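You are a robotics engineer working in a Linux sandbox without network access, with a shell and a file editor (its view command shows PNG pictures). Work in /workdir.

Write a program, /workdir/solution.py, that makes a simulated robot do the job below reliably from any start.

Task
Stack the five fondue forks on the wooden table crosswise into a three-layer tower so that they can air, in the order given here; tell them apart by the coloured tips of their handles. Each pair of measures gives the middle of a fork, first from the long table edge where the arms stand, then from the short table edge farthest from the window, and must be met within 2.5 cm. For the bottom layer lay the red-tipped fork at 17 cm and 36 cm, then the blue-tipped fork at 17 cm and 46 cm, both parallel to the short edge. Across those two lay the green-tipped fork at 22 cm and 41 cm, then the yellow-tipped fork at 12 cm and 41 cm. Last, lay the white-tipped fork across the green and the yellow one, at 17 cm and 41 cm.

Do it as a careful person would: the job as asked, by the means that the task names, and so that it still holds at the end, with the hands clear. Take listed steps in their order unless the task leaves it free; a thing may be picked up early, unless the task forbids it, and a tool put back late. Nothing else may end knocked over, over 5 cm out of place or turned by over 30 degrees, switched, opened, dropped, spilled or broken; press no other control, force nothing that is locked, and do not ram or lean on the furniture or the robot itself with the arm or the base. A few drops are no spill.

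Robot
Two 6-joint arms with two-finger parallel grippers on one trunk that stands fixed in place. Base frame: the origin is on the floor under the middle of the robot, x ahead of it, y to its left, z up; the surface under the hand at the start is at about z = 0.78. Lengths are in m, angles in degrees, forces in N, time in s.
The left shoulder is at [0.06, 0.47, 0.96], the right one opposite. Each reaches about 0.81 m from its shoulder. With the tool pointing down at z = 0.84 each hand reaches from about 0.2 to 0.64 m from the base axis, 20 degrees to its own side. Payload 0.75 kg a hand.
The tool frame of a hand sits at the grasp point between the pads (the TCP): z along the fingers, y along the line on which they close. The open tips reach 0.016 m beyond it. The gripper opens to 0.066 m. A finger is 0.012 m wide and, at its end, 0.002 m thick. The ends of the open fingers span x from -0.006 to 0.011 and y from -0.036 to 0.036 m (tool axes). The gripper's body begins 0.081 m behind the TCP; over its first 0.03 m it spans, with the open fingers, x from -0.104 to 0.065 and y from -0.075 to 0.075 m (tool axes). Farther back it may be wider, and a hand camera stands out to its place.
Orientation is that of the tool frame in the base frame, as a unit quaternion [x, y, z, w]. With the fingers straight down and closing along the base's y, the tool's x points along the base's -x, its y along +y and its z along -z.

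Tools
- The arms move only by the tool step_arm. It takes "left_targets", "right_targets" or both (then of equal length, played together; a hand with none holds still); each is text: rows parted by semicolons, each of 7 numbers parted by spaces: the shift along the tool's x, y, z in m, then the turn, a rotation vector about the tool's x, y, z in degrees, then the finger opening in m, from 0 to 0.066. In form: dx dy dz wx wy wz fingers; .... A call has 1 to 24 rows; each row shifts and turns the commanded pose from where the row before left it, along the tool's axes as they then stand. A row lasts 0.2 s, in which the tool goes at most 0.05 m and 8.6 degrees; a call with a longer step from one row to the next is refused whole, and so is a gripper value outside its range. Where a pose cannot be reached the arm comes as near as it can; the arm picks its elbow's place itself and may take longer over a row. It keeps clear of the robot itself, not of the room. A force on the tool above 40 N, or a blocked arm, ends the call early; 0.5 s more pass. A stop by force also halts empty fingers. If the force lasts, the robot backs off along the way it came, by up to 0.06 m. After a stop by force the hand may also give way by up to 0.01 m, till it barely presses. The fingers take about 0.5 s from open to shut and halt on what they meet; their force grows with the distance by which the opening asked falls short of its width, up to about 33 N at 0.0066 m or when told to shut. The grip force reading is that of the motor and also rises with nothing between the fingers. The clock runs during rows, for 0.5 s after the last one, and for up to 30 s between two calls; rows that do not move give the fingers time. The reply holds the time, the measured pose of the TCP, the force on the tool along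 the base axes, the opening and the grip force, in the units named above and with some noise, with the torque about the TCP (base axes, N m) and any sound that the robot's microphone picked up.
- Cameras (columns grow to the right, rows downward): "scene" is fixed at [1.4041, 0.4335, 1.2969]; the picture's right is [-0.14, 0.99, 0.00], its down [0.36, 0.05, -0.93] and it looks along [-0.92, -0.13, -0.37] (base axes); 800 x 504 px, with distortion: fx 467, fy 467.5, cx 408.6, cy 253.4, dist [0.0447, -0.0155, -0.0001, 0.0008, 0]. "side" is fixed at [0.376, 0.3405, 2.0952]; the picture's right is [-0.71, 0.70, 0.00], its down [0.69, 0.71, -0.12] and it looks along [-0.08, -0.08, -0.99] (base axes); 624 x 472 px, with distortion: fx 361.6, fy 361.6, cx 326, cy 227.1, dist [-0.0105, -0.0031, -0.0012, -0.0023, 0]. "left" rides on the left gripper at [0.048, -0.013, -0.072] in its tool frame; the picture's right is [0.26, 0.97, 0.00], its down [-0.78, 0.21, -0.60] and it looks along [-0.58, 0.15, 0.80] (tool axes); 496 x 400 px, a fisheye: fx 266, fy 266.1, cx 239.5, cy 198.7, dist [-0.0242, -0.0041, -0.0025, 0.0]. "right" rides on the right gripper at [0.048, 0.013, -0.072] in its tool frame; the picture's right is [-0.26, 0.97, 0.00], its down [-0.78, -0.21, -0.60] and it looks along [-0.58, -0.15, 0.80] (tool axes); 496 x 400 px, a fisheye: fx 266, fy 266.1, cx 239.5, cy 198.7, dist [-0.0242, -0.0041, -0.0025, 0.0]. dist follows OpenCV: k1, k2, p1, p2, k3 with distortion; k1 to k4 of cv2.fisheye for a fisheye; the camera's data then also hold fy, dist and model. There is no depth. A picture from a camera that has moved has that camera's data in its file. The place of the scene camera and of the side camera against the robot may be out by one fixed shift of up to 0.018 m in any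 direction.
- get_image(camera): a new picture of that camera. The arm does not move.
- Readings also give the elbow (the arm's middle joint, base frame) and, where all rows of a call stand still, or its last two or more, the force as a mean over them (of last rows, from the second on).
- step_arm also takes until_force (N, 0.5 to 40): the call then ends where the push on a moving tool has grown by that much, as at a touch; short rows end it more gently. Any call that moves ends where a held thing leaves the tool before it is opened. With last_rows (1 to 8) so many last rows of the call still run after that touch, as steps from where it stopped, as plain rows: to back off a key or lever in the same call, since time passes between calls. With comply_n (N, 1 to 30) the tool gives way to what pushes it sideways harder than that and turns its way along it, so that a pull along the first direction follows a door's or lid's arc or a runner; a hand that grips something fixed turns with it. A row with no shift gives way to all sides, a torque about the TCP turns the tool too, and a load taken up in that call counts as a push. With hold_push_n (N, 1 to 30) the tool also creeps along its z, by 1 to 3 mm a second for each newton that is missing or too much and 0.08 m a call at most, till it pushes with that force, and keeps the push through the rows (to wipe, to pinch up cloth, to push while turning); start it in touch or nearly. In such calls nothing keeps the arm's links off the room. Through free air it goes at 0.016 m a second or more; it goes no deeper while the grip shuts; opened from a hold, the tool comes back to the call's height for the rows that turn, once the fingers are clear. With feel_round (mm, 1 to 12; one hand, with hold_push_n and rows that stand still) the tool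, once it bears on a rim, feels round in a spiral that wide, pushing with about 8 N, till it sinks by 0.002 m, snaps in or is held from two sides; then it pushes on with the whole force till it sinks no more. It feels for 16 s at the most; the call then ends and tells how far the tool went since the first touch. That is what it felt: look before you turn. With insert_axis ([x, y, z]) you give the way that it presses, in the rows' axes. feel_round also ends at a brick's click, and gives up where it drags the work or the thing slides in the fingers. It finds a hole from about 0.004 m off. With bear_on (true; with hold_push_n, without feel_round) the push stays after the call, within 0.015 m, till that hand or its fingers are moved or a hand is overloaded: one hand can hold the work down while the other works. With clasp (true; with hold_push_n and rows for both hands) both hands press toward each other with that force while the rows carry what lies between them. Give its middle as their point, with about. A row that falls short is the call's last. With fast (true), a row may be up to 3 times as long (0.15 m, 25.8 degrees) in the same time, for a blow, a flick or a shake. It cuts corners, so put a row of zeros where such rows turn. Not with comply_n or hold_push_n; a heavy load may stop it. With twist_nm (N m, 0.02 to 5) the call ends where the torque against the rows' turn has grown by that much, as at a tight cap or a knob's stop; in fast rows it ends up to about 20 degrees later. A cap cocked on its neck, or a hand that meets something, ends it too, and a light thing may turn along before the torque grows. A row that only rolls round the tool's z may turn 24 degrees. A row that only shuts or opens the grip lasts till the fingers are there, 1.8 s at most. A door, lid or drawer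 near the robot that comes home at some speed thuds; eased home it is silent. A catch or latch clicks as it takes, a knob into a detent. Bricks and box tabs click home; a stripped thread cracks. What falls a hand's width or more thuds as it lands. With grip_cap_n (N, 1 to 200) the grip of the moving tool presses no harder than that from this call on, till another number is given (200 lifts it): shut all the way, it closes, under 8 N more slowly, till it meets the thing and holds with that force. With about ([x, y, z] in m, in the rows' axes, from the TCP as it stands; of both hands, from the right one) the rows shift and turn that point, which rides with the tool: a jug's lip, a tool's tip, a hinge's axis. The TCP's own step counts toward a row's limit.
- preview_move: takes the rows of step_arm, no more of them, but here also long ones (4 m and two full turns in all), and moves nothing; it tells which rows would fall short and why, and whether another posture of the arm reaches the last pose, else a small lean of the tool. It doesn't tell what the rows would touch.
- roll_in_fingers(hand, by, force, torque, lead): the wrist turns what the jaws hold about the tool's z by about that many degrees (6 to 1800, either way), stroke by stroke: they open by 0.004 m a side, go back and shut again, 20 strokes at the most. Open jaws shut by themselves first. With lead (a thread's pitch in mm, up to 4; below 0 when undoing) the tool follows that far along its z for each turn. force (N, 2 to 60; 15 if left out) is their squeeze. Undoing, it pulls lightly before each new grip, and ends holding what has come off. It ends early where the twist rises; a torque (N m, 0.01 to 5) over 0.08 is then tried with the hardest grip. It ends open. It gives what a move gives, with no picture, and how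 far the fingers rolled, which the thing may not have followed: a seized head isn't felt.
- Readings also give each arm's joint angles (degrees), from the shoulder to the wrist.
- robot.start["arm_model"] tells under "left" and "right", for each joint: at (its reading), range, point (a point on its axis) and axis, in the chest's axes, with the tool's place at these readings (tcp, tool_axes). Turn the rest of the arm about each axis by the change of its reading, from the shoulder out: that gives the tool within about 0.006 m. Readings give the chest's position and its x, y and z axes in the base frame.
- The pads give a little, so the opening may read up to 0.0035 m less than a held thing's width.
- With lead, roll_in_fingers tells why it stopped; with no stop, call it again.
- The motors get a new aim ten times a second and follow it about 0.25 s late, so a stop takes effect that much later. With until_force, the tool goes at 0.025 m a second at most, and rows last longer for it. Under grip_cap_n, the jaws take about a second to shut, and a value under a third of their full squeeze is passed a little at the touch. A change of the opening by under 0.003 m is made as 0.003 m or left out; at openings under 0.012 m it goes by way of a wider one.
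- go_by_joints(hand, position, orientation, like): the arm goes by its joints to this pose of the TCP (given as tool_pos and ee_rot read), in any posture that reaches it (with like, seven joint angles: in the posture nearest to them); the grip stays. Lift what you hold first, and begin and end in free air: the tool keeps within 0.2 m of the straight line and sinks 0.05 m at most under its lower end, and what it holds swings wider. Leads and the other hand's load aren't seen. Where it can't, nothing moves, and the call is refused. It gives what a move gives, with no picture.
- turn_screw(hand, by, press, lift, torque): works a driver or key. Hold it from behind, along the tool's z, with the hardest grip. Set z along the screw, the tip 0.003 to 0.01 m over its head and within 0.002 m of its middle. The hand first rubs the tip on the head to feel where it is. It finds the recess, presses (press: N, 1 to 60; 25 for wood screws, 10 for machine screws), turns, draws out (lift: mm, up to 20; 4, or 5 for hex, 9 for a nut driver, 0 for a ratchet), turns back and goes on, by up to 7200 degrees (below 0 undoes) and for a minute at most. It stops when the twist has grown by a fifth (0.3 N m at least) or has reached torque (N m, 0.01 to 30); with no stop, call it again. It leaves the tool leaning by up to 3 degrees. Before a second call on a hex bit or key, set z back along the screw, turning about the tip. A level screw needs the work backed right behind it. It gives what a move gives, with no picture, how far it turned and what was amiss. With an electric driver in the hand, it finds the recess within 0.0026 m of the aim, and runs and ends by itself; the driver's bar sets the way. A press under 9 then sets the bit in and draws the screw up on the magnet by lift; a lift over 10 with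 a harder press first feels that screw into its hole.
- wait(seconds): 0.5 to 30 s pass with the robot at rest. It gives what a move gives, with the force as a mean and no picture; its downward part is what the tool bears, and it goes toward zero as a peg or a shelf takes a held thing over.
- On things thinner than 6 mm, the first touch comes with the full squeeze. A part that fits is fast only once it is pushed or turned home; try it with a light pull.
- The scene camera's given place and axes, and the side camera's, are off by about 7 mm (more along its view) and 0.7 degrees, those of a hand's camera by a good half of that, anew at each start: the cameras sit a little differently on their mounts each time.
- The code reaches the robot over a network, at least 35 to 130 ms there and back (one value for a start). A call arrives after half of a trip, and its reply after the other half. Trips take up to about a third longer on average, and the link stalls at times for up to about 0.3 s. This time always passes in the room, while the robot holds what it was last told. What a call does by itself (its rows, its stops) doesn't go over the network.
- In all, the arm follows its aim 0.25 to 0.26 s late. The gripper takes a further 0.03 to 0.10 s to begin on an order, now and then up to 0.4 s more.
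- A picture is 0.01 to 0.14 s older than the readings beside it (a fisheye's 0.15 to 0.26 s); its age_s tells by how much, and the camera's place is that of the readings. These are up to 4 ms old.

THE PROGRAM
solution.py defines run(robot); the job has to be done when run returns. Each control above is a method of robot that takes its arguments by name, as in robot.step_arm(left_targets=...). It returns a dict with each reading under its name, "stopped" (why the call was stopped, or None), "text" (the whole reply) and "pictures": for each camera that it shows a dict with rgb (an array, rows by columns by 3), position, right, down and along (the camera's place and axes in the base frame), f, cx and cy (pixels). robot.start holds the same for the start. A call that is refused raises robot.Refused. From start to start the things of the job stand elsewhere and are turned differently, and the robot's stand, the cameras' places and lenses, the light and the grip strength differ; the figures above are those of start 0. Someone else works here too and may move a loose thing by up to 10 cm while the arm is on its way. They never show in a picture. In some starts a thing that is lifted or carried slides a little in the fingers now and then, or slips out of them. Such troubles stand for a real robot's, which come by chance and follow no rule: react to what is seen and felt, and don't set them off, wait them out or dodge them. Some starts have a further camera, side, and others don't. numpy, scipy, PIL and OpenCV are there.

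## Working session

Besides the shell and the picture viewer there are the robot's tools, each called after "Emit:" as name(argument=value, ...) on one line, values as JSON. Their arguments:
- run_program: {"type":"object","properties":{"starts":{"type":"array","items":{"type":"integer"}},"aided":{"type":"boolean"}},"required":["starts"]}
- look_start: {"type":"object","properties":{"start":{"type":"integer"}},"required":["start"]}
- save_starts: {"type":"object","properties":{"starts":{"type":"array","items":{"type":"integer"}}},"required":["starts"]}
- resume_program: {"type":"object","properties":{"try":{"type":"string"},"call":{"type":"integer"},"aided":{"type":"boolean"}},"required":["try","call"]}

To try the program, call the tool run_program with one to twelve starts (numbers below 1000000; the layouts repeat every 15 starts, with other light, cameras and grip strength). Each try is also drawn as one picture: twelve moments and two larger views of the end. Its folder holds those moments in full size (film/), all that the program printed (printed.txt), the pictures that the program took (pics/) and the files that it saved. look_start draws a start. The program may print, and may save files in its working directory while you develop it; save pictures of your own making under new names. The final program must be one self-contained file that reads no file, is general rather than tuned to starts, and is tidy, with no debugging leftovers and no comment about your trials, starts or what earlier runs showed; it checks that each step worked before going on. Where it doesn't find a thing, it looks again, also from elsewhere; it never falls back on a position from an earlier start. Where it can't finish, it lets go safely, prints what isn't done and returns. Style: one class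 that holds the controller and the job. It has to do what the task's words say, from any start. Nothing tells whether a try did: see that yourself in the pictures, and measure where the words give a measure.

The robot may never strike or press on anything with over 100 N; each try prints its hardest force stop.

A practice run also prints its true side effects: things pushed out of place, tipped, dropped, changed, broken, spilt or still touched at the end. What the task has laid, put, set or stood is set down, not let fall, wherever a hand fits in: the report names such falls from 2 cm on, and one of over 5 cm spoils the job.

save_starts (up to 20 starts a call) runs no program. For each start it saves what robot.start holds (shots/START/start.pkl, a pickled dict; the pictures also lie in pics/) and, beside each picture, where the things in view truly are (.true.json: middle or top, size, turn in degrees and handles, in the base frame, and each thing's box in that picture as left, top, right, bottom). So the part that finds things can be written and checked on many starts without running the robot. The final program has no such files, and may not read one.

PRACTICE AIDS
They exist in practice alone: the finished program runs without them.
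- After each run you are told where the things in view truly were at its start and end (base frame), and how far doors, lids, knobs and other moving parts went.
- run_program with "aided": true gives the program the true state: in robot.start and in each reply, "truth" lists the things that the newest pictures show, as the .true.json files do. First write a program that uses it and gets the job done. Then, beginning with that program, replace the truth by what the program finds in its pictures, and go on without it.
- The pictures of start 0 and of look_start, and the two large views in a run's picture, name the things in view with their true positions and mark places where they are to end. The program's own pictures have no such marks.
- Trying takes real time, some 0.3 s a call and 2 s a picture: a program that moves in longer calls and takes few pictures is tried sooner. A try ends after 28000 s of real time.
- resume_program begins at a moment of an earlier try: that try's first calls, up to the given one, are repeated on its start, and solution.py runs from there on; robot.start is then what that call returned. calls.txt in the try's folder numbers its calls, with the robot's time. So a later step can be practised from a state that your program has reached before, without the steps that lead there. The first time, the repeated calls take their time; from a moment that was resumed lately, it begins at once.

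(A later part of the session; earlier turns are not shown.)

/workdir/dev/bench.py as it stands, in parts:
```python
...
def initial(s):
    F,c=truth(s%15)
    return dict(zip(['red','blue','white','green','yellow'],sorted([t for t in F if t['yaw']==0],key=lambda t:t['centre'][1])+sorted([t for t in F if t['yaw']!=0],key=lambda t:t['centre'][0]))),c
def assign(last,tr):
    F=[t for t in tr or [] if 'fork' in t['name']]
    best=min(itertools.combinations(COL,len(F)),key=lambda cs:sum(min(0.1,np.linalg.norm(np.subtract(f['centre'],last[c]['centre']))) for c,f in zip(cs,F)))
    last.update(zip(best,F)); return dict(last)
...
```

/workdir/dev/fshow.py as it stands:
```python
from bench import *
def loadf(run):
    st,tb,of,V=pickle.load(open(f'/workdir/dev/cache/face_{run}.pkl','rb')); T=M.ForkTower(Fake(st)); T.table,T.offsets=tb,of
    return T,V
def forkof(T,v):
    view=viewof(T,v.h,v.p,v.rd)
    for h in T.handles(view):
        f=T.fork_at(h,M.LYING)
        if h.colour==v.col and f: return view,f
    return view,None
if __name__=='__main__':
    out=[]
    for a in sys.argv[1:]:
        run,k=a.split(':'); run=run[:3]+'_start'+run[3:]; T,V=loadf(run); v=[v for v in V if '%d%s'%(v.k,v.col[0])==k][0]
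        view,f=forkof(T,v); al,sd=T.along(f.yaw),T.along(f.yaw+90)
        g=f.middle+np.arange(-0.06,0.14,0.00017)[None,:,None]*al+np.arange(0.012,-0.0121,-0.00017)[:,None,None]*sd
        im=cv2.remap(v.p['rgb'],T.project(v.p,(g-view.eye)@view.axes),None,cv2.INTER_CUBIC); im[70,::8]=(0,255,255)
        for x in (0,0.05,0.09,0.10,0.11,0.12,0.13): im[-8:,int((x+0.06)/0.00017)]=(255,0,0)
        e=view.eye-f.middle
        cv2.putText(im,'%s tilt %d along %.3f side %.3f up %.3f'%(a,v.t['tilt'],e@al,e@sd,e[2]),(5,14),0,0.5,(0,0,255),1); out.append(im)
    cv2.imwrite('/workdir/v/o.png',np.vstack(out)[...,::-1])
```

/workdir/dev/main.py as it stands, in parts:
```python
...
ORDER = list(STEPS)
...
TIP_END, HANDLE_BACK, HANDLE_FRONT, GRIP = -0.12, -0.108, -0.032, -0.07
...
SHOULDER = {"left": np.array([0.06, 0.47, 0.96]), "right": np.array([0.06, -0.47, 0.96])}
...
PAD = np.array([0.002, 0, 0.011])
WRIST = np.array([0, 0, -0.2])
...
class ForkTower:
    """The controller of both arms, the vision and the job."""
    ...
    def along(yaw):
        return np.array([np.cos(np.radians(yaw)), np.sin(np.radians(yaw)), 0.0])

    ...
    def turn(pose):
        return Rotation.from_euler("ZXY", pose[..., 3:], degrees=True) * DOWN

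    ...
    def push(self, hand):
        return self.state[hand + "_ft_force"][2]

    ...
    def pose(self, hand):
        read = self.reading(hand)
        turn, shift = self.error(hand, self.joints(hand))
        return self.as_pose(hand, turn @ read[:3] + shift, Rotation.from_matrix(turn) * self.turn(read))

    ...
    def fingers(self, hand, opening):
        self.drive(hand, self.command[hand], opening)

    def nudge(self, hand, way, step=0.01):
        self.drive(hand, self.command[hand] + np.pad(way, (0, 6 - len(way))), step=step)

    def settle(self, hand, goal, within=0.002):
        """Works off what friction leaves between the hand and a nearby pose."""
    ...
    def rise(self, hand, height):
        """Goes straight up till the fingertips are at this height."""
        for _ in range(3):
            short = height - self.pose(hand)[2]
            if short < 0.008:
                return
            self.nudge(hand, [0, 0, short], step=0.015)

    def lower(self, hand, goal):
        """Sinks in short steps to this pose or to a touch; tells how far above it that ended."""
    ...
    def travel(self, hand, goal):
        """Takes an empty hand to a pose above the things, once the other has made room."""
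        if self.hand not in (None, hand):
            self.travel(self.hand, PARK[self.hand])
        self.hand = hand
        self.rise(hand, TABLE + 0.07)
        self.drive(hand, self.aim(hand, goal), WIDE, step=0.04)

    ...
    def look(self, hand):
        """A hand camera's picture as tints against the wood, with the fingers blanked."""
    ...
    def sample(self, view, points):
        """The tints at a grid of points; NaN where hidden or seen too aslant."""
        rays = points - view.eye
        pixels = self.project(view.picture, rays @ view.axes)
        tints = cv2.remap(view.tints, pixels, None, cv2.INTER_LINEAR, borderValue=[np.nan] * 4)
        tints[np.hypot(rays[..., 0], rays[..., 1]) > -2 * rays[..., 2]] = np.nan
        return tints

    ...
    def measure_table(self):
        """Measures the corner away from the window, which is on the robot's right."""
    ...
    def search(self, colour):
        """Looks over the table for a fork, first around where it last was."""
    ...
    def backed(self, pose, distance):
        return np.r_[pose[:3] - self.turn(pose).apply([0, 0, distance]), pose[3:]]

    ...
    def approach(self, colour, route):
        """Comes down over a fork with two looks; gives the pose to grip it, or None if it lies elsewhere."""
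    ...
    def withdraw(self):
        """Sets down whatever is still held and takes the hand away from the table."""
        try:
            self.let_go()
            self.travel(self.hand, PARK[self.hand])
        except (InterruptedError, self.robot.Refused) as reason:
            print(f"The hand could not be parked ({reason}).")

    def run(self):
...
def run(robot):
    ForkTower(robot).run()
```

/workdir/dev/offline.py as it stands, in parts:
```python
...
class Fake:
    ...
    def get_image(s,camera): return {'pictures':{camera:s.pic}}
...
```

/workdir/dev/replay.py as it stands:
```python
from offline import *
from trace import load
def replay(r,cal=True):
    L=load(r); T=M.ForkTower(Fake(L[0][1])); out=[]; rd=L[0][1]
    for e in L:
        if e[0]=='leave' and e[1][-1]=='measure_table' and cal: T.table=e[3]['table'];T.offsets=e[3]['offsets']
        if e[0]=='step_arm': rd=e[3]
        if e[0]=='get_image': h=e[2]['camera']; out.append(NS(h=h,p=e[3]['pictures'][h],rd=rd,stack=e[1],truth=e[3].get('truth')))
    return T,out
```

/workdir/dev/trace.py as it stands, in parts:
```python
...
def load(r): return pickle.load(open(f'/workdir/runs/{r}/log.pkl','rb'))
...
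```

View /workdir/v/o.png

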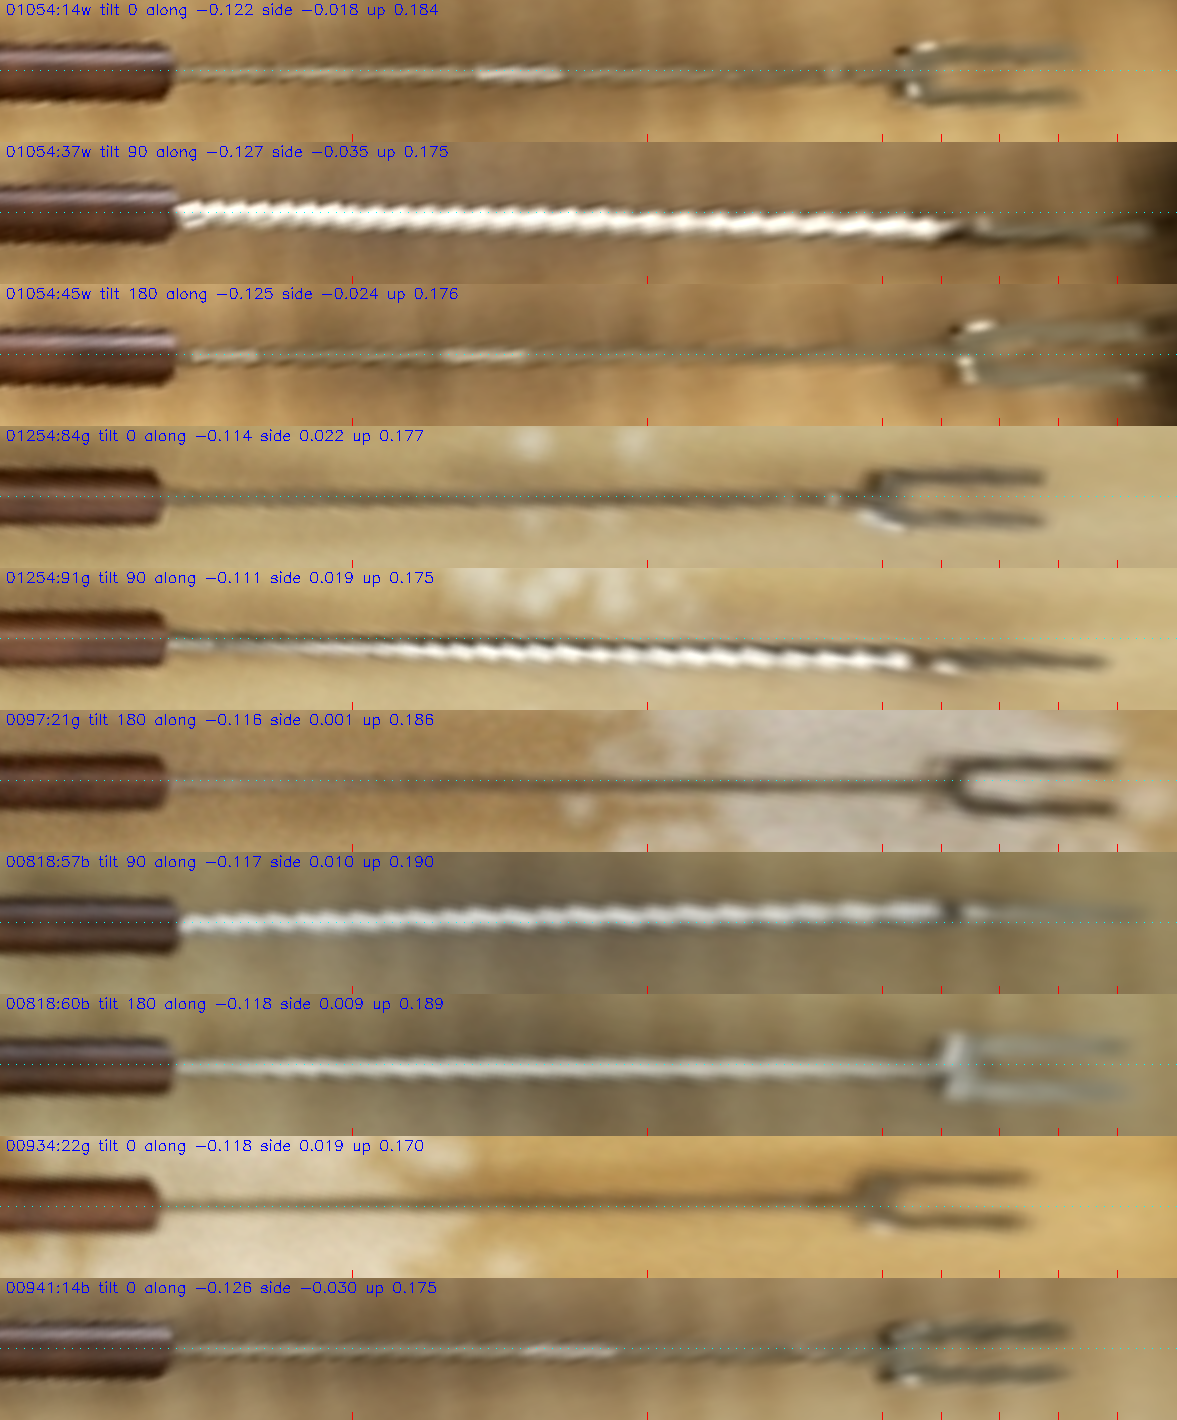

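```bash
cd /workdir/dev; cat > exp_roll3.py <<'EOF'

# ---- development only: roll experiments
def _state(self, hand, colour):
    f = self.forks[colour]
    tr = [t for t in self.robot.get_image(camera=hand)['truth'] if 'fork' in t['name']]
    t = min(tr, key=lambda t: np.linalg.norm(np.subtract(t['centre'], f.middle)))
    return t
def _find(self, colour, grip):
    pick = None
    while pick is None:
        route = self.route(self.forks[colour], self.forks[colour], grip)
        pick = self.approach(colour, route)
    return route, pick
def _run(self):
    self.measure_table()
    for colour in ORDER:
        if colour not in self.forks: self.search(colour)
    V = [(0.004, 0.007, 0.0), (0.004, 0.007, 0.006), (0.003, 0.007, 0.006), (0.004, 0.011, 0.002)]
    for colour in ('white', 'green'):
        face = 0
        for k in range(8):
            offset, press, down = V[k % 4]
            f = self.forks[colour]
            side = 1 if k in (0, 1, 6, 7) else -1
            if colour == 'green': side = (1, 1, -1, -1, 1, -1, 1, -1)[k]
            route = self.route(f, f, -0.06); h = route.hand
            for roll in (-38, 30):
                o = route.pick.copy(); o[4] = roll; o = self.backed(o, 0.1); o[:3] += (GRIP - route.grip) * self.along(o[3])
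                if np.linalg.norm(o[:3] + self.turn(o).apply(WRIST - PAD) - SHOULDER[h]) < 0.575:
                    self.travel(h, o); self.robot.log.append(('oblique', colour, face)); self.look(h)
            self.robot.log.append(('top', colour, face))
            route, pick = _find(self, colour, -0.06)
            h = route.hand; t0 = _state(self, h, colour)
            aside = side * self.along(pick[3] + 90)
            top = pick.copy(); top[2] += 0.010; top[:3] += offset * aside; top[4] = 0
            try:
                self.fingers(h, 0); self.settle(h, top + [0, 0, 0.015, 0, 0, 0], 0.001); above = self.lower(h, top); p0 = self.pose(h)
                self.nudge(h, [0, 0, -press]); f0 = self.push(h); p1 = self.pose(h)
                self.nudge(h, 0.018 * aside - [0, 0, down], step=0.003); p = self.pose(h); f1 = self.push(h)
                self.rise(h, 0.82)
            except InterruptedError as e:
                print('stop', e); self.rise(h, 0.83); continue
            t = _state(self, h, colour)
            ok = abs(t['tilt'] - t0['tilt']) > 45
            face = (face + side * ok) % 4
            print('V%d' % (k % 4), colour[0], side, 'off %.1f>%.1f/%.1f above %.1f F%.0f' % ((p0 - pick)[:3] @ aside * 1000, (p1 - pick)[:3] @ aside * 1000, (p0[:3] - t0['centre']) @ aside * 1000, above * 1000, f0),
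                  'end %.0f/%.1f/F%.0f' % ((p - p0)[:3] @ aside * 1000, (p - p0)[2] * 1000, f1), 'moved %.0f' % (np.subtract(t['centre'], t0['centre']) @ aside * 1000), t0['tilt'], '->', t['tilt'], 'OK' if ok else '--', face)
            self.forks[colour].middle = self.forks[colour].middle + 0.01 * aside
    self.withdraw()
ForkTower.run = _run
EOF
cat main.py exp_roll3.py tail0.py > ../solution.py
```

```text
(no output)
```

Emit:
run_program(starts=[46,48,51,57], aided=true)

```text
start 46: the program ran to its end; ended at 545 s after 440 calls; force stops 1, the hardest at 40 N; side effects: none; picture: runs/013_start46/film.png
truly, at the start (base frame, m): fondue fork middle [0.376, 0.069, 0.785], turned 0.0 degrees; table edge top [0.39, 0.35, 0.78], turned 0.0 degrees; fondue fork middle [0.359, 0.166, 0.785], turned 0.0 degrees; fondue fork middle [0.432, -0.391, 0.785], turned 90.0 degrees; fondue fork middle [0.558, -0.352, 0.785], turned 90.0 degrees; fondue fork middle [0.391, 0.217, 0.785], turned 0.0 degrees; kitchen scale tare button middle [0.574, -0.005, 0.799], slid to -0.0 (shut 0.0, open 0.002); chicory leaf middle [0.546, 0.266, 0.785], turned -89.0 degrees; flake roller crank middle [0.684, -0.44, 0.882], turned to -0.0 degrees (shut 0.0, open 360.0)
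truly, at the end (base frame, m): fondue fork middle [0.376, 0.069, 0.785], turned 0.0 degrees; table edge top [0.39, 0.35, 0.78], turned 0.0 degrees; fondue fork middle [0.359, 0.166, 0.785], turned 0.0 degrees; fondue fork middle [0.405, -0.39, 0.785], turned 86.0 degrees; fondue fork middle [0.558, -0.352, 0.785], turned 90.0 degrees; fondue fork middle [0.39, 0.259, 0.785], turned 2.0 degrees; chicory leaf middle [0.541, 0.393, 0.785], turned -90.0 degrees; chicory leaf middle [0.546, 0.266, 0.785], turned -89.0 degrees; chicory leaf middle [0.602, 0.392, 0.785], turned -91.0 degrees; chicory leaf middle [0.6, 0.268, 0.785], turned -91.0 degrees; flake roller crank middle [0.684, -0.44, 0.882], turned to -0.0 degrees (shut 0.0, open 360.0); apple ring middle [0.672, 0.315, 0.784], turned -96.0 degrees; apple ring middle [0.673, 0.404, 0.784], turned -114.0 degrees; apple ring middle [0.672, 0.226, 0.784], turned -97.0 degrees; small baking sheet middle [0.64, 0.58, 0.789], turned 90.0 degrees
truly, parts that move: kitchen scale tare button slides from 0 (shut) to 2 (open) mm: -0 at the start, -0 to -0 on the way, -0 at the end; flake roller crank turns from 0 (shut) to 360 (open) degrees: -0 at the start, -0 to -0 on the way, -0 at the end
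V0 w 1 off 2.1>0.8/6.1 above 0.9 F9 end 16/-3.9/F2 moved 10 0 -> 90 OK 1
V1 w 1 off 2.4>1.0/5.6 above 2.0 F11 end 13/-9.2/F6 moved 8 90 -> 180 OK 2
V2 w -1 off 5.3>6.8/1.8 above 0.7 F12 end 15/-9.6/F4 moved 1 180 -> 90 OK 1
stop stopped in row 8 (left hand): the force on the tool passed its limit at 40 N (the readings are from after the stop); the commanded pose is now the measured one
V0 w -1 off 4.9>6.8/1.3 above 2.0 F5 end 17/-2.3/F2 moved -1 90 -> 90 -- 1
V1 w -1 off 6.4>8.0/2.6 above 1.8 F10 end 16/-9.9/F2 moved 1 90 -> 0 OK 0
V2 w 1 off 1.3>0.6/5.1 above 1.0 F11 end 4/-0.2/F20 moved 16 0 -> 0 -- 0
V3 w 1 off 3.5>0.9/6.8 above 0.7 F17 end 14/-7.0/F5 moved 6 0 -> 90 OK 1
V0 g 1 off 4.1>2.4/7.3 above -0.9 F12 end 19/-10.0/F-2 moved 8 0 -> 90 OK 1
V1 g 1 off 5.9>3.2/9.7 above -0.0 F9 end 13/-11.0/F5 moved 8 90 -> 180 OK 2
V2 g -1 off 4.7>8.4/1.5 above -1.0 F8 end 16/-10.1/F6 moved 3 180 -> 90 OK 1
V3 g -1 off 7.0>9.2/3.2 above -0.2 F5 end 17/-9.4/F1 moved 1 90 -> 0 OK 0
V0 g 1 off 4.5>2.3/8.0 above -1.1 F10 end 18/-9.5/F-3 moved 10 0 -> 90 OK 1
V1 g -1 off 6.2>8.1/3.1 above 0.1 F10 end 14/-11.1/F3 moved 2 90 -> 0 OK 0
V2 g 1 off 3.3>1.5/6.7 above -0.8 F10 end 17/-9.4/F2 moved 7 0 -> 90 OK 1
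V3 g -1 off 5.7>7.6/2.2 above -2.5 F6 end 18/-8.5/F3 moved 0 90 -> 90 -- 1

start 48: the program ran to its end; ended at 546 s after 425 calls; force stops 0; side effects: none; picture: runs/013_start48/film.png
truly, at the start (base frame, m): fondue fork middle [0.381, 0.12, 0.785], turned 0.0 degrees; table edge top [0.39, 0.35, 0.78], turned 0.0 degrees; fondue fork middle [0.389, 0.207, 0.785], turned 0.0 degrees; fondue fork middle [0.475, -0.334, 0.785], turned 90.0 degrees; fondue fork middle [0.531, -0.353, 0.785], turned 90.0 degrees; fondue fork middle [0.354, 0.257, 0.785], turned 0.0 degrees; kitchen scale tare button middle [0.574, -0.005, 0.799], slid to -0.0 (shut 0.0, open 0.002); flake roller crank middle [0.684, -0.44, 0.882], turned to -0.0 degrees (shut 0.0, open 360.0); chicory leaf middle [0.546, 0.266, 0.785], turned -89.0 degrees; kitchen scale middle [0.66, 0.05, 0.789], turned -90.0 degrees; chicory leaf middle [0.6, 0.268, 0.785], turned -91.0 degrees; apple ring middle [0.672, 0.226, 0.784], turned -97.0 degrees; chicory leaf middle [0.541, 0.393, 0.785], turned -90.0 degrees; muesli bowl middle [0.78, -0.388, 0.808], turned 180.0 degrees
truly, at the end (base frame, m): fondue fork middle [0.381, 0.12, 0.785], turned 0.0 degrees; table edge top [0.39, 0.35, 0.78], turned 0.0 degrees; fondue fork middle [0.389, 0.207, 0.785], turned 0.0 degrees; fondue fork middle [0.465, -0.333, 0.785], turned 85.0 degrees; fondue fork middle [0.531, -0.353, 0.785], turned 90.0 degrees; fondue fork middle [0.36, 0.305, 0.785], turned -15.0 degrees; chicory leaf middle [0.541, 0.393, 0.785], turned -90.0 degrees; chicory leaf middle [0.546, 0.266, 0.785], turned -89.0 degrees; chicory leaf middle [0.602, 0.392, 0.785], turned -91.0 degrees; chicory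 leaf middle [0.6, 0.268, 0.785], turned -91.0 degrees; flake roller crank middle [0.684, -0.44, 0.882], turned to -0.0 degrees (shut 0.0, open 360.0); apple ring middle [0.673, 0.404, 0.784], turned -114.0 degrees; apple ring middle [0.672, 0.315, 0.784], turned -96.0 degrees; apple ring middle [0.672, 0.226, 0.784], turned -97.0 degrees
truly, parts that move: kitchen scale tare button slides from 0 (shut) to 2 (open) mm: -0 at the start, -0 to -0 on the way, -0 at the end; flake roller crank turns from 0 (shut) to 360 (open) degrees: -0 at the start, -0 to -0 on the way, -0 at the end
V0 w 1 off 0.8>-0.6/1.2 above -0.5 F15 end 9/-0.0/F11 moved 16 0 -> 0 -- 0
V1 w 1 off 2.1>0.9/2.6 above -0.1 F16 end 17/-8.4/F7 moved 11 0 -> 90 OK 1
V2 w -1 off 5.2>7.1/4.7 above 0.7 F12 end 15/-10.2/F4 moved 7 90 -> 0 OK 0
V3 w -1 off 4.8>7.0/3.9 above -0.3 F7 end 17/-10.1/F3 moved -2 0 -> 90 OK 3
V0 w -1 off 6.6>7.8/6.2 above 0.1 F6 end 17/-4.1/F2 moved -2 90 -> 90 -- 3
V1 w -1 off 6.1>7.4/5.0 above 0.7 F13 end 13/-11.1/F7 moved 2 90 -> 180 OK 2
V2 w 1 off 2.0>1.3/1.9 above -0.1 F12 end 7/-0.3/F24 moved 14 180 -> 180 -- 2
V3 w 1 off 2.3>1.0/3.0 above -0.1 F29 end 6/-0.2/F24 moved 12 180 -> 180 -- 2
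V0 g 1 off 5.5>3.5/5.2 above 0.7 F11 end 17/-10.0/F-2 moved 10 0 -> 90 OK 1
V1 g 1 off 5.5>5.1/6.0 above -3.3 F8 end 9/-6.2/F7 moved -1 90 -> 90 -- 1
V2 g -1 off 3.7>4.8/3.8 above 1.6 F12 end 14/-10.8/F7 moved 1 90 -> 0 OK 0
V3 g -1 off 7.2>11.4/7.6 above 0.9 F13 end 13/-10.1/F9 moved -1 0 -> 90 OK 3
V0 g 1 off 5.9>5.6/5.8 above -2.9 F8 end 13/-6.3/F2 moved -1 90 -> 90 -- 3
V1 g -1 off 6.5>7.4/6.5 above 1.6 F6 end 17/-10.7/F3 moved 4 90 -> 180 OK 2
V2 g 1 off 1.1>0.2/1.3 above 0.8 F10 end 17/-8.4/F4 moved 6 180 -> 90 OK 3
V3 g -1 off 6.7>9.1/7.3 above 1.6 F6 end 15/-10.8/F4 moved 0 90 -> 180 OK 2

start 51: the program ran to its end; ended at 569 s after 426 calls; force stops 6, the hardest at 50 N; side effects: none; picture: runs/013_start51/film.png
truly, at the start (base frame, m): fondue fork middle [0.339, 0.194, 0.785], turned 0.0 degrees; table edge top [0.34, 0.4, 0.78], turned 0.0 degrees; fondue fork middle [0.326, 0.221, 0.785], turned 0.0 degrees; fondue fork middle [0.373, -0.263, 0.785], turned 90.0 degrees; fondue fork middle [0.498, -0.267, 0.785], turned 90.0 degrees; fondue fork middle [0.315, 0.36, 0.785], turned 0.0 degrees; flake roller crank middle [0.634, -0.39, 0.882], turned to -0.0 degrees (shut 0.0, open 360.0); kitchen scale tare button middle [0.524, 0.045, 0.799], slid to -0.0 (shut 0.0, open 0.002); chicory leaf middle [0.496, 0.316, 0.785], turned -89.0 degrees; chicory leaf middle [0.55, 0.318, 0.785], turned -91.0 degrees; kitchen scale middle [0.61, 0.1, 0.789], turned -90.0 degrees; apple ring middle [0.622, 0.276, 0.784], turned -97.0 degrees; chicory leaf middle [0.491, 0.443, 0.785], turned -90.0 degrees; muesli bowl middle [0.73, -0.338, 0.808], turned 180.0 degrees
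truly, at the end (base frame, m): fondue fork middle [0.339, 0.194, 0.785], turned 0.0 degrees; table edge top [0.34, 0.4, 0.78], turned 0.0 degrees; fondue fork middle [0.326, 0.221, 0.785], turned 0.0 degrees; fondue fork middle [0.302, -0.261, 0.785], turned 82.0 degrees; fondue fork middle [0.498, -0.267, 0.785], turned 90.0 degrees; fondue fork middle [0.311, 0.396, 0.785], turned 1.0 degrees; chicory leaf middle [0.496, 0.316, 0.785], turned -89.0 degrees; chicory leaf middle [0.491, 0.443, 0.785], turned -90.0 degrees; chicory leaf middle [0.55, 0.318, 0.785], turned -91.0 degrees; chicory leaf middle [0.552, 0.442, 0.785], turned -91.0 degrees; flake roller crank middle [0.634, -0.39, 0.882], turned to -0.0 degrees (shut 0.0, open 360.0); apple ring middle [0.622, 0.365, 0.784], turned -96.0 degrees; apple ring middle [0.622, 0.276, 0.784], turned -97.0 degrees; apple ring middle [0.623, 0.454, 0.784], turned -114.0 degrees; kitchen scale tare button middle [0.524, 0.045, 0.799], slid to -0.0 (shut 0.0, open 0.002); small baking sheet middle [0.59, 0.63, 0.789], turned 90.0 degrees
truly, parts that move: flake roller crank turns from 0 (shut) to 360 (open) degrees: -0 at the start, -0 to -0 on the way, -0 at the end; kitchen scale tare button slides from 0 (shut) to 2 (open) mm: -0 at the start, -0 to -0 on the way, -0 at the end
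V0 w 1 off 2.2>1.8/2.6 above -0.0 F25 end 17/-3.4/F6 moved 11 0 -> 90 OK 1
stop stopped in row 6 (left hand): the force on the tool passed its limit at 50 N (the readings are from after the stop); the commanded pose is now the measured one
stop stopped in row 6 (left hand): the force on the tool passed its limit at 40 N (the readings are from after the stop); the commanded pose is now the measured one
V3 w -1 off 5.2>6.8/5.2 above -1.4 F10 end 10/-8.3/F20 moved -1 180 -> 180 -- 1
V0 w -1 off 6.1>7.3/6.0 above 0.8 F7 end 17/-4.6/F2 moved 0 180 -> 180 -- 1
stop stopped in row 9 (left hand): the force on the tool passed its limit at 40 N (the readings are from after the stop); the commanded pose is now the measured one
stop stopped in row 5 (left hand): the force on the tool passed its limit at 47 N (the readings are from after the stop); the commanded pose is now the measured one
stop stopped in row 4 (left hand): the force on the tool passed its limit at 41 N (the readings are from after the stop); the commanded pose is now the measured one
V0 g 1 off 1.6>0.6/-4.2 above 0.4 F11 end 10/-0.1/F10 moved 18 0 -> 0 -- 0
V1 g 1 off 0.2>-0.7/-4.9 above 0.3 F10 end 6/-0.1/F16 moved 17 0 -> 0 -- 0
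V2 g -1 off 1.3>2.8/6.4 above 0.4 F12 end 16/-9.2/F2 moved 0 0 -> 90 OK 3
V3 g -1 off 2.5>4.9/7.6 above 1.1 F8 end 13/-10.8/F11 moved 2 90 -> 180 OK 2
V0 g 1 off 2.3>0.8/-2.2 above 0.2 F10 end 10/-0.1/F8 moved 16 180 -> 180 -- 2
stop stopped in row 8 (right hand): the force on the tool passed its limit at 40 N (the readings are from after the stop); the commanded pose is now the measured one
V2 g 1 off 2.1>0.3/-1.9 above 0.6 F16 end 2/-0.5/F27 moved 14 180 -> 180 -- 2
V3 g -1 off 8.4>9.6/12.5 above -2.8 F7 end 9/-7.1/F22 moved 0 180 -> 180 -- 2

start 57: the program ran to its end; ended at 549 s after 416 calls; force stops 0; side effects: none; picture: runs/013_start57/film.png
truly, at the start (base frame, m): fondue fork middle [0.405, 0.181, 0.785], turned 0.0 degrees; table edge top [0.39, 0.45, 0.78], turned 0.0 degrees; fondue fork middle [0.347, 0.266, 0.785], turned 0.0 degrees; fondue fork middle [0.508, -0.266, 0.785], turned 90.0 degrees; fondue fork middle [0.555, -0.301, 0.785], turned 90.0 degrees; fondue fork middle [0.345, 0.351, 0.785], turned 0.0 degrees; kitchen scale tare button middle [0.574, 0.095, 0.799], slid to -0.0 (shut 0.0, open 0.002); chicory leaf middle [0.546, 0.366, 0.785], turned -89.0 degrees; chicory leaf middle [0.6, 0.368, 0.785], turned -91.0 degrees; kitchen scale middle [0.66, 0.15, 0.789], turned -90.0 degrees; chicory leaf middle [0.541, 0.493, 0.785], turned -90.0 degrees; apple ring middle [0.672, 0.326, 0.784], turned -97.0 degrees; flake roller crank middle [0.684, -0.34, 0.882], turned to -0.0 degrees (shut 0.0, open 360.0); chicory leaf middle [0.602, 0.492, 0.785], turned -91.0 degrees; apple ring middle [0.672, 0.415, 0.784], turned -96.0 degrees
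truly, at the end (base frame, m): fondue fork middle [0.405, 0.181, 0.785], turned 0.0 degrees; table edge top [0.39, 0.45, 0.78], turned 0.0 degrees; fondue fork middle [0.347, 0.266, 0.785], turned 0.0 degrees; fondue fork middle [0.489, -0.264, 0.785], turned 85.0 degrees; fondue fork middle [0.555, -0.301, 0.785], turned 90.0 degrees; fondue fork middle [0.35, 0.371, 0.785], turned 3.0 degrees; chicory leaf middle [0.546, 0.366, 0.785], turned -89.0 degrees; chicory leaf middle [0.541, 0.493, 0.785], turned -90.0 degrees; chicory leaf middle [0.6, 0.368, 0.785], turned -91.0 degrees; flake roller crank middle [0.684, -0.34, 0.882], turned to -0.0 degrees (shut 0.0, open 360.0); chicory leaf middle [0.602, 0.492, 0.785], turned -91.0 degrees; apple ring middle [0.672, 0.326, 0.784], turned -97.0 degrees; apple ring middle [0.672, 0.415, 0.784], turned -96.0 degrees; kitchen scale tare button middle [0.574, 0.095, 0.799], slid to -0.0 (shut 0.0, open 0.002); apple ring middle [0.673, 0.504, 0.784], turned -114.0 degrees
truly, parts that move: kitchen scale tare button slides from 0 (shut) to 2 (open) mm: -0 at the start, -0 to -0 on the way, -0 at the end; flake roller crank turns from 0 (shut) to 360 (open) degrees: -0 at the start, -0 to -0 on the way, -0 at the end
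V0 w 1 off 3.3>2.6/1.6 above 0.1 F16 end 16/-3.7/F2 moved 10 0 -> 90 OK 1
V1 w 1 off 3.7>2.1/2.3 above 1.0 F15 end 15/-7.7/F7 moved 8 90 -> 180 OK 2
V2 w -1 off 3.7>5.5/4.6 above -0.2 F15 end 15/-9.4/F4 moved 2 180 -> 90 OK 1
V3 w -1 off 4.7>6.7/5.7 above 1.0 F7 end 16/-10.7/F2 moved -2 90 -> 0 OK 0
V0 w -1 off 4.4>5.9/5.4 above -0.0 F15 end 17/-3.9/F2 moved 8 0 -> 90 OK 3
V1 w -1 off 5.1>6.0/6.1 above 0.9 F20 end 15/-11.0/F6 moved 2 90 -> 180 OK 2
V2 w 1 off 3.9>2.4/1.5 above -0.1 F16 end 16/-7.7/F7 moved 8 180 -> 90 OK 3
V3 w 1 off 4.2>2.5/1.7 above 0.9 F34 end 16/-9.5/F6 moved 4 90 -> 0 OK 0
V0 g 1 off 2.9>2.3/7.6 above -2.1 F10 end 18/-9.7/F1 moved 4 0 -> 90 OK 1
V1 g 1 off 1.4>1.2/5.7 above -0.8 F10 end 18/-11.0/F8 moved 8 90 -> 180 OK 2
V2 g -1 off 6.2>7.8/1.1 above -1.9 F8 end 15/-10.0/F4 moved -1 180 -> 90 OK 1
V3 g -1 off 5.9>7.8/1.6 above -2.8 F7 end 16/-9.0/F5 moved 0 90 -> 90 -- 1
V0 g 1 off 4.7>3.4/8.9 above -1.1 F10 end 17/-10.6/F-1 moved 5 90 -> 180 OK 2
V1 g -1 off 5.6>7.6/0.2 above -1.9 F6 end 18/-8.9/F3 moved 6 180 -> 90 OK 1
V2 g 1 off 1.3>-0.2/5.6 above -0.9 F8 end 17/-9.1/F3 moved 6 90 -> 180 OK 2
V3 g -1 off 6.8>10.1/2.6 above -2.2 F10 end 13/-9.9/F6 moved -1 180 -> 90 OK 1
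```

```bash
cd /workdir/dev; cp main.py ../solution.py; export OMP_NUM_THREADS=1; cat > obl.py <<'EOF'
from bench import *
import glob
def collect(run):
    L=load(run); T=M.ForkTower(Fake(L[0][1])); rd=L[0][1]; last,c=initial(int(run.split('start')[1])); out=[]; k=0; tag=None; n=0
    for e in L[1:]:
        if e[0]=='leave' and e[1][-1]=='measure_table': T.table=e[3]['table'];T.offsets=e[3]['offsets']
        if e[0]=='step_arm': rd=e[3]
        if e[0] in('oblique','top'): tag=e
        if e[0]=='get_image':
            k+=1; h=e[2]['camera']; assign(last,e[3].get('truth'))
            if tag:
                out.append(NS(run=run,k=k,h=h,p=e[3]['pictures'][h],rd=rd,col=tag[1],t=last[tag[1]],face=tag[2],kind=tag[0],group=n)); n+=tag[0]=='top'; tag=None
    return (L[0][1],T.table,T.offsets,out)
for d in sorted(glob.glob('/workdir/runs/013*')):
    r=os.path.basename(d); D=collect(r); pickle.dump(D,open(f'cache/face_{r}.pkl','wb'))
    print(r,' '.join('%d%s%s:%d/%d'%(v.k,v.col[0],v.kind[0],v.t['tilt'],v.face) for v in D[3][:14]))
EOF
python obl.py; python fshow.py 01357:10w 01357:11w 01357:12w 01357:16w 01357:17w 01357:18w 01357:22w 01357:23w 01357:24w
```

```text
013_start46 10wo:0/0 11wo:0/0 12wt:0/0 16wo:90/1 17wo:90/1 18wt:90/1 22wo:180/2 23wo:180/2 24wt:180/2 28wo:90/1 29wo:90/1 30wt:90/1 33wo:90/1 34wo:90/1
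013_start48 10wo:0/0 11wo:0/0 12wt:0/0 16wo:0/0 17wo:0/0 18wt:0/0 22wo:90/1 23wo:90/1 24wt:90/1 28wo:0/0 29wo:0/0 30wt:0/0 34wo:90/3 35wo:90/3
013_start51 10wo:0/0 11wo:0/0 12wt:0/0 16wo:90/1 17wo:90/1 18wt:90/1 21wo:180/1 22wo:180/1 23wt:180/1 27wo:180/1 28wo:180/1 29wt:180/1 34wo:180/1 35wo:180/1
013_start57 10wo:0/0 11wo:0/0 12wt:0/0 16wo:90/1 17wo:90/1 18wt:90/1 22wo:180/2 23wo:180/2 24wt:180/2 28wo:90/1 29wo:90/1 30wt:90/1 34wo:0/0 35wo:0/0
```

View /workdir/v/o.png

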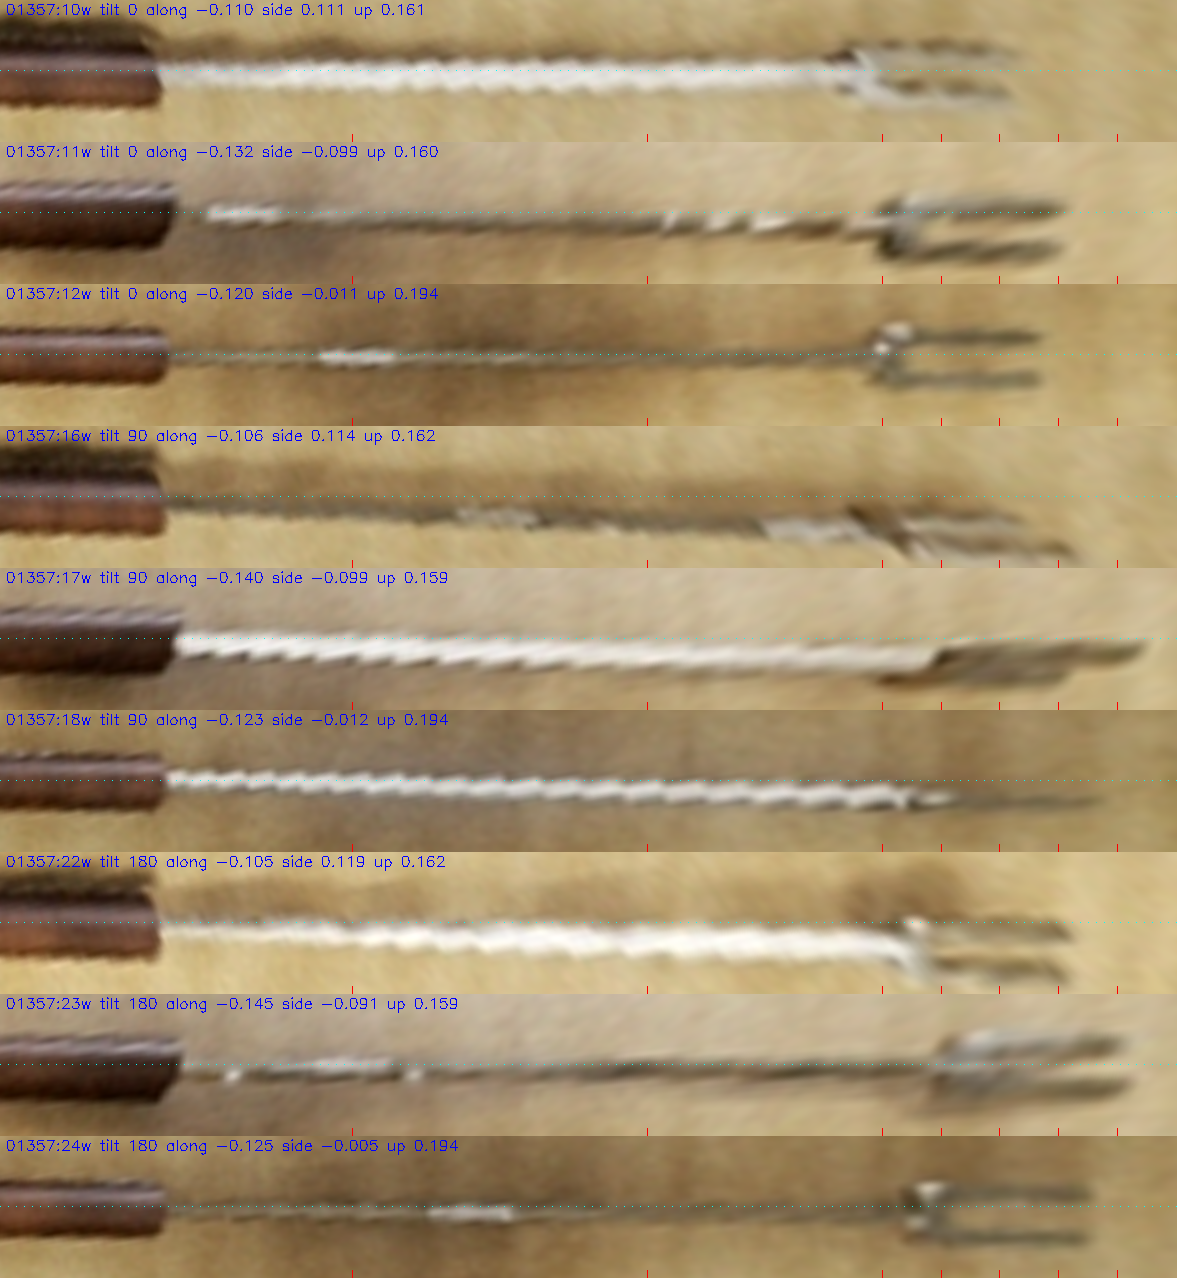

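```bash
cd /workdir/dev; export OMP_NUM_THREADS=1; cat > fstat.py <<'EOF'
from fshow import *
from scipy import ndimage
import glob
def prep(run):
    T,V=loadf(run); out=[]
    for v in V:
        view,f=forkof(T,v)
        if f is None: out.append(NS(run=run,k=v.k,col=v.col,strip=None,tilt=v.t['tilt'],face=getattr(v,'face',None),kind=getattr(v,'kind','top'),group=getattr(v,'group',None))); continue
        al,sd=T.along(f.yaw),T.along(f.yaw+90)
        g=f.middle+np.arange(-0.125,0.15,0.001)[:,None,None]*al+np.arange(-28,29)[:,None]*0.0005*sd
        e=view.eye-f.middle
        out.append(NS(run=run,k=v.k,col=v.col,strip=T.sample(view,g),tilt=v.t['tilt'],face=getattr(v,'face',None),kind=getattr(v,'kind','top'),group=getattr(v,'group',None),eye=np.array([e@al,e@sd,e[2]])))
    return out
if __name__=='__main__':
    runs=[os.path.basename(f)[5:-4] for f in sorted(glob.glob('cache/face_*'))]
    with mp.Pool(2) as p: R=sum(p.map(prep,runs,1),[])
    pickle.dump(R,open('fstrips.pkl','wb')); print(len(R),sum(r.strip is None for r in R),[(r.run,r.k,r.kind) for r in R if r.strip is None])
EOF
time python fstat.py
```

```text
481 4 [('010_start54', 91, 'top'), ('010_start54', 109, 'top'), ('010_start54', 112, 'top'), ('013_start51', 28, 'oblique')]
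real	1m40.427s
user	3m11.423s
sys	0m2.290s
```

```bash
cd /workdir/dev; export OMP_NUM_THREADS=1; cat > fcls.py <<'EOF'
import pickle,numpy as np
from scipy import ndimage
np.set_printoptions(precision=1,suppress=True,linewidth=200)
R=[r for r in pickle.load(open('fstrips.pkl','rb')) if r.strip is not None]
Ls=np.arange(-0.125,0.15,0.001); Ws=np.arange(-28,29)*0.0005
def ridge(s,w=(1,1,0.25),sig=2.2):
    return np.nan_to_num(np.linalg.norm(ndimage.gaussian_filter(s[...,:3],(1.5,sig,0),order=(0,2,0))*w,axis=2))
def bend(r,w=(1,1,0.25),sig=2.2):
    rd=ridge(r.strip,w,sig); run=np.flatnonzero((Ls>-0.025)&(Ls<0.08))
    turns,shifts=np.meshgrid(np.linspace(-3,3,61),np.linspace(-0.001,0.001,9))
    lines=shifts[...,None]+np.radians(turns)[...,None]*(Ls[run]+0.03)
    sc=np.sqrt(ndimage.map_coordinates(rd,[np.broadcast_to(run,lines.shape),28+lines/0.0005],order=1)).sum(axis=2)
    return turns.flat[sc.argmax()],shifts.flat[sc.argmax()]
def head(r,b,sh):
    # where two tines begin and how plain they are
    rd=ridge(r.strip,sig=1.8); line=sh+np.radians(b)*(Ls+0.03); rows=np.arange(len(Ls))
    at=lambda o: ndimage.map_coordinates(rd,[rows,28+(line+o)/0.0005],order=1)
    return at
if __name__=='__main__':
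  for w in((1,1,0.25),(1,1,0),(1,1,0.6)):
    print(w)
    for t in(0,90,180):
        B=np.array([bend(r,w)[0] for r in R if r.kind=='top' and abs(r.tilt-t)<20 and abs(r.eye[1])<0.045]); print(t,len(B),np.percentile(abs(B) if t==90 else B,[0,2,10,50,90,98,100]))
    G={}
    for r in R:
        if r.group is not None: G.setdefault((r.run,r.group),[]).append(r)
    for t in(0,90,180):
        out=[]
        for k,g in G.items():
            if abs(g[-1].tilt-t)<20 and len(g)==3:
                s=np.array([r.eye[1]/r.eye[2] for r in g]); u=np.array([bend(r,w)[0] for r in g]); h,l=np.polyfit(-s,u,1); out.append((l,h))
        print(t,'lat',np.sort(np.array(out)[:,0]),'\n   h',np.sort(np.array(out)[:,1]))
EOF
python fcls.py
```

```text
(1, 1, 0.25)
0 261 [-0.8 -0.7 -0.5  0.   0.3  0.7  1.9]
90 51 [0.4 0.8 1.  1.3 1.7 1.8 2. ]
180 29 [-0.7 -0.5 -0.3  0.   0.5  0.7  0.8]
0 lat [-15.3  -0.8  -0.7  -0.5  -0.4  -0.2  -0.2  -0.2  -0.1  -0.1  -0.    0.2   0.2   0.4  22. ] 
   h [-19.6  -2.8  -2.6  -2.2  -2.2  -2.   -1.8  -1.8  -1.8  -1.6  -1.6  -1.6  -1.5  -0.5  26.9]
90 lat [-1.8 -1.7 -1.7 -1.6 -1.6 -1.5 -1.5 -1.5 -1.4 -1.4 -1.3 -1.3 -1.2 -1.2  0.9  0.9  0.9  1.1  1.1  1.2  1.3] 
   h [-1.2 -1.2 -0.9 -0.9 -0.8 -0.7 -0.6 -0.5 -0.5 -0.5 -0.4 -0.4 -0.3 -0.2 -0.2 -0.1  0.   0.1  0.5  0.7  0.9]
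180 lat [-0.9 -0.8 -0.8 -0.6 -0.4 -0.2 -0.1  0.   0.   0.   0.2  0.2  0.4  0.4  0.5] 
   h [-0.   0.   0.2  0.2  0.5  0.7  0.7  0.8  0.8  0.9  1.1  1.5  1.5  1.8  2. ]
(1, 1, 0)
0 261 [-1.8 -1.2 -0.6  0.   0.6  1.5  1.9]
90 51 [0.9 0.9 1.  1.3 1.7 1.8 2. ]
180 29 [-2.7 -1.8 -0.5  0.   0.3  0.7  1. ]
0 lat [-8.3 -0.7 -0.4 -0.3 -0.3 -0.3 -0.1 -0.1 -0.   0.   0.1  0.1  0.1  0.3 64. ] 
   h [-11.   -3.4  -2.6  -2.   -1.9  -1.7  -1.6  -1.6  -1.6  -1.5  -1.   -0.8  -0.6  -0.5  81.8]
90 lat [-1.8 -1.7 -1.7 -1.7 -1.6 -1.4 -1.4 -1.3 -1.3 -1.3 -1.2 -1.1 -0.9 -0.6  0.8  0.9  1.   1.2  1.3  1.5  1.9] 
   h [-2.  -1.1 -1.  -1.  -1.  -0.9 -0.9 -0.8 -0.8 -0.7 -0.6 -0.5 -0.4 -0.4 -0.1 -0.1  0.   0.2  0.3  0.4  0.9]
180 lat [-1.1 -0.8 -0.7 -0.7 -0.3 -0.2 -0.1 -0.1 -0.  -0.   0.   0.1  0.1  0.1  0.2] 
   h [-2.3  0.   0.5  0.5  0.6  0.9  1.   1.   1.   1.2  1.3  1.5  1.6  1.6  2.3]
(1, 1, 0.6)
0 261 [-1.  -0.8 -0.6  0.   0.4  1.1  1.8]
90 51 [0.3 0.4 1.  1.3 1.7 1.9 2. ]
180 29 [-0.7 -0.5  0.   0.   0.4  0.5  0.5]
0 lat [-15.4  -0.8  -0.8  -0.7  -0.7  -0.6  -0.5  -0.4  -0.1  -0.1  -0.1   0.1   0.3   0.4  21.9] 
   h [-19.6  -2.8  -2.7  -2.5  -2.1  -2.   -2.   -2.   -1.9  -1.8  -1.7  -1.7  -1.7  -1.7  26.9]
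90 lat [-1.7 -1.7 -1.7 -1.6 -1.5 -1.5 -1.5 -1.4 -1.4 -1.3 -1.3 -1.3 -1.2 -1.   0.8  0.9  0.9  1.   1.1  1.1  1.3] 
   h [-1.1 -1.1 -0.9 -0.8 -0.8 -0.6 -0.6 -0.4 -0.4 -0.4 -0.4 -0.4 -0.2 -0.2 -0.1  0.   0.2  0.2  0.5  0.7  0.7]
180 lat [-0.8 -0.8 -0.8 -0.4 -0.3 -0.1 -0.1 -0.  -0.   0.   0.   0.1  0.2  0.4  0.5] 
   h [-0.1  0.   0.2  0.4  0.6  0.6  0.7  0.8  0.8  0.9  1.   1.   1.4  2.1  2.8]
```

```bash
cd /workdir/dev; export OMP_NUM_THREADS=1; cat > fcls2.py <<'EOF'
from fcls import *
def headfit(r,w=(1,1,0.4),sig=1.8):
    s=r.strip[...,:3]
    rd=np.sqrt(np.nan_to_num(np.linalg.norm(ndimage.gaussian_filter(s,(1.0,sig,0),order=(0,2,0))*w,axis=2)))
    rd=rd/np.percentile(rd[(Ls>0.06)&(Ls<0.13)],95)
    k=7
    split=np.minimum(rd[:,:-2*k],rd[:,2*k:])-rd[:,k:-k]   # two tines rather than one line
    cs=np.cumsum(split,axis=0); n=20
    after=(cs[2*n:]-cs[n:-n])/n; before=(cs[n:-n]-cs[:-2*n])/n
    sc=after-before; L=Ls[n:-n]; W=Ws[k:-k]
    m=((L>0.08)&(L<0.118))[:,None]&(abs(W)<0.0045)[None]
    i,j=np.unravel_index(np.where(m,sc,-9).argmax(),sc.shape)
    return L[i]*1000,W[j]*1000,sc[i,j],after[i,j]
if __name__=='__main__':
    np.set_printoptions(precision=2)
    for t in(0,90,180):
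        S=[r for r in R if r.kind=='top' and abs(r.tilt-t)<20 and abs(r.eye[1])<0.045 and r.eye[2]>0.15]
        B=np.array([headfit(r) for r in S]); print(t,len(B)); print(np.percentile(B,[0,2,10,50,90,98,100],axis=0).T)
EOF
python fcls2.py
```

```text
0 261
[[ 80.    83.2   86.    90.    93.    95.   117.  ]
 [ -3.5   -3.4   -2.    -0.5    1.     2.     4.  ]
 [  0.34   0.39   0.48   0.62   0.77   0.89   1.05]
 [ -0.24  -0.06   0.03   0.13   0.24   0.27   0.41]]
90 51
[[ 92.    92.    94.    97.   112.   117.   117.  ]
 [ -4.    -3.5   -2.     0.     2.5    4.     4.  ]
 [  0.24   0.29   0.33   0.43   0.54   0.66   0.76]
 [ -0.36  -0.3   -0.27  -0.14   0.04   0.1    0.11]]
180 29
[[ 93.    93.56  94.8   98.   104.8  110.32 112.  ]
 [ -1.5   -1.5   -1.1    0.     1.     2.22   2.5 ]
 [  0.42   0.42   0.44   0.57   0.8    0.89   0.91]
 [ -0.05  -0.05   0.     0.12   0.22   0.24   0.25]]
```

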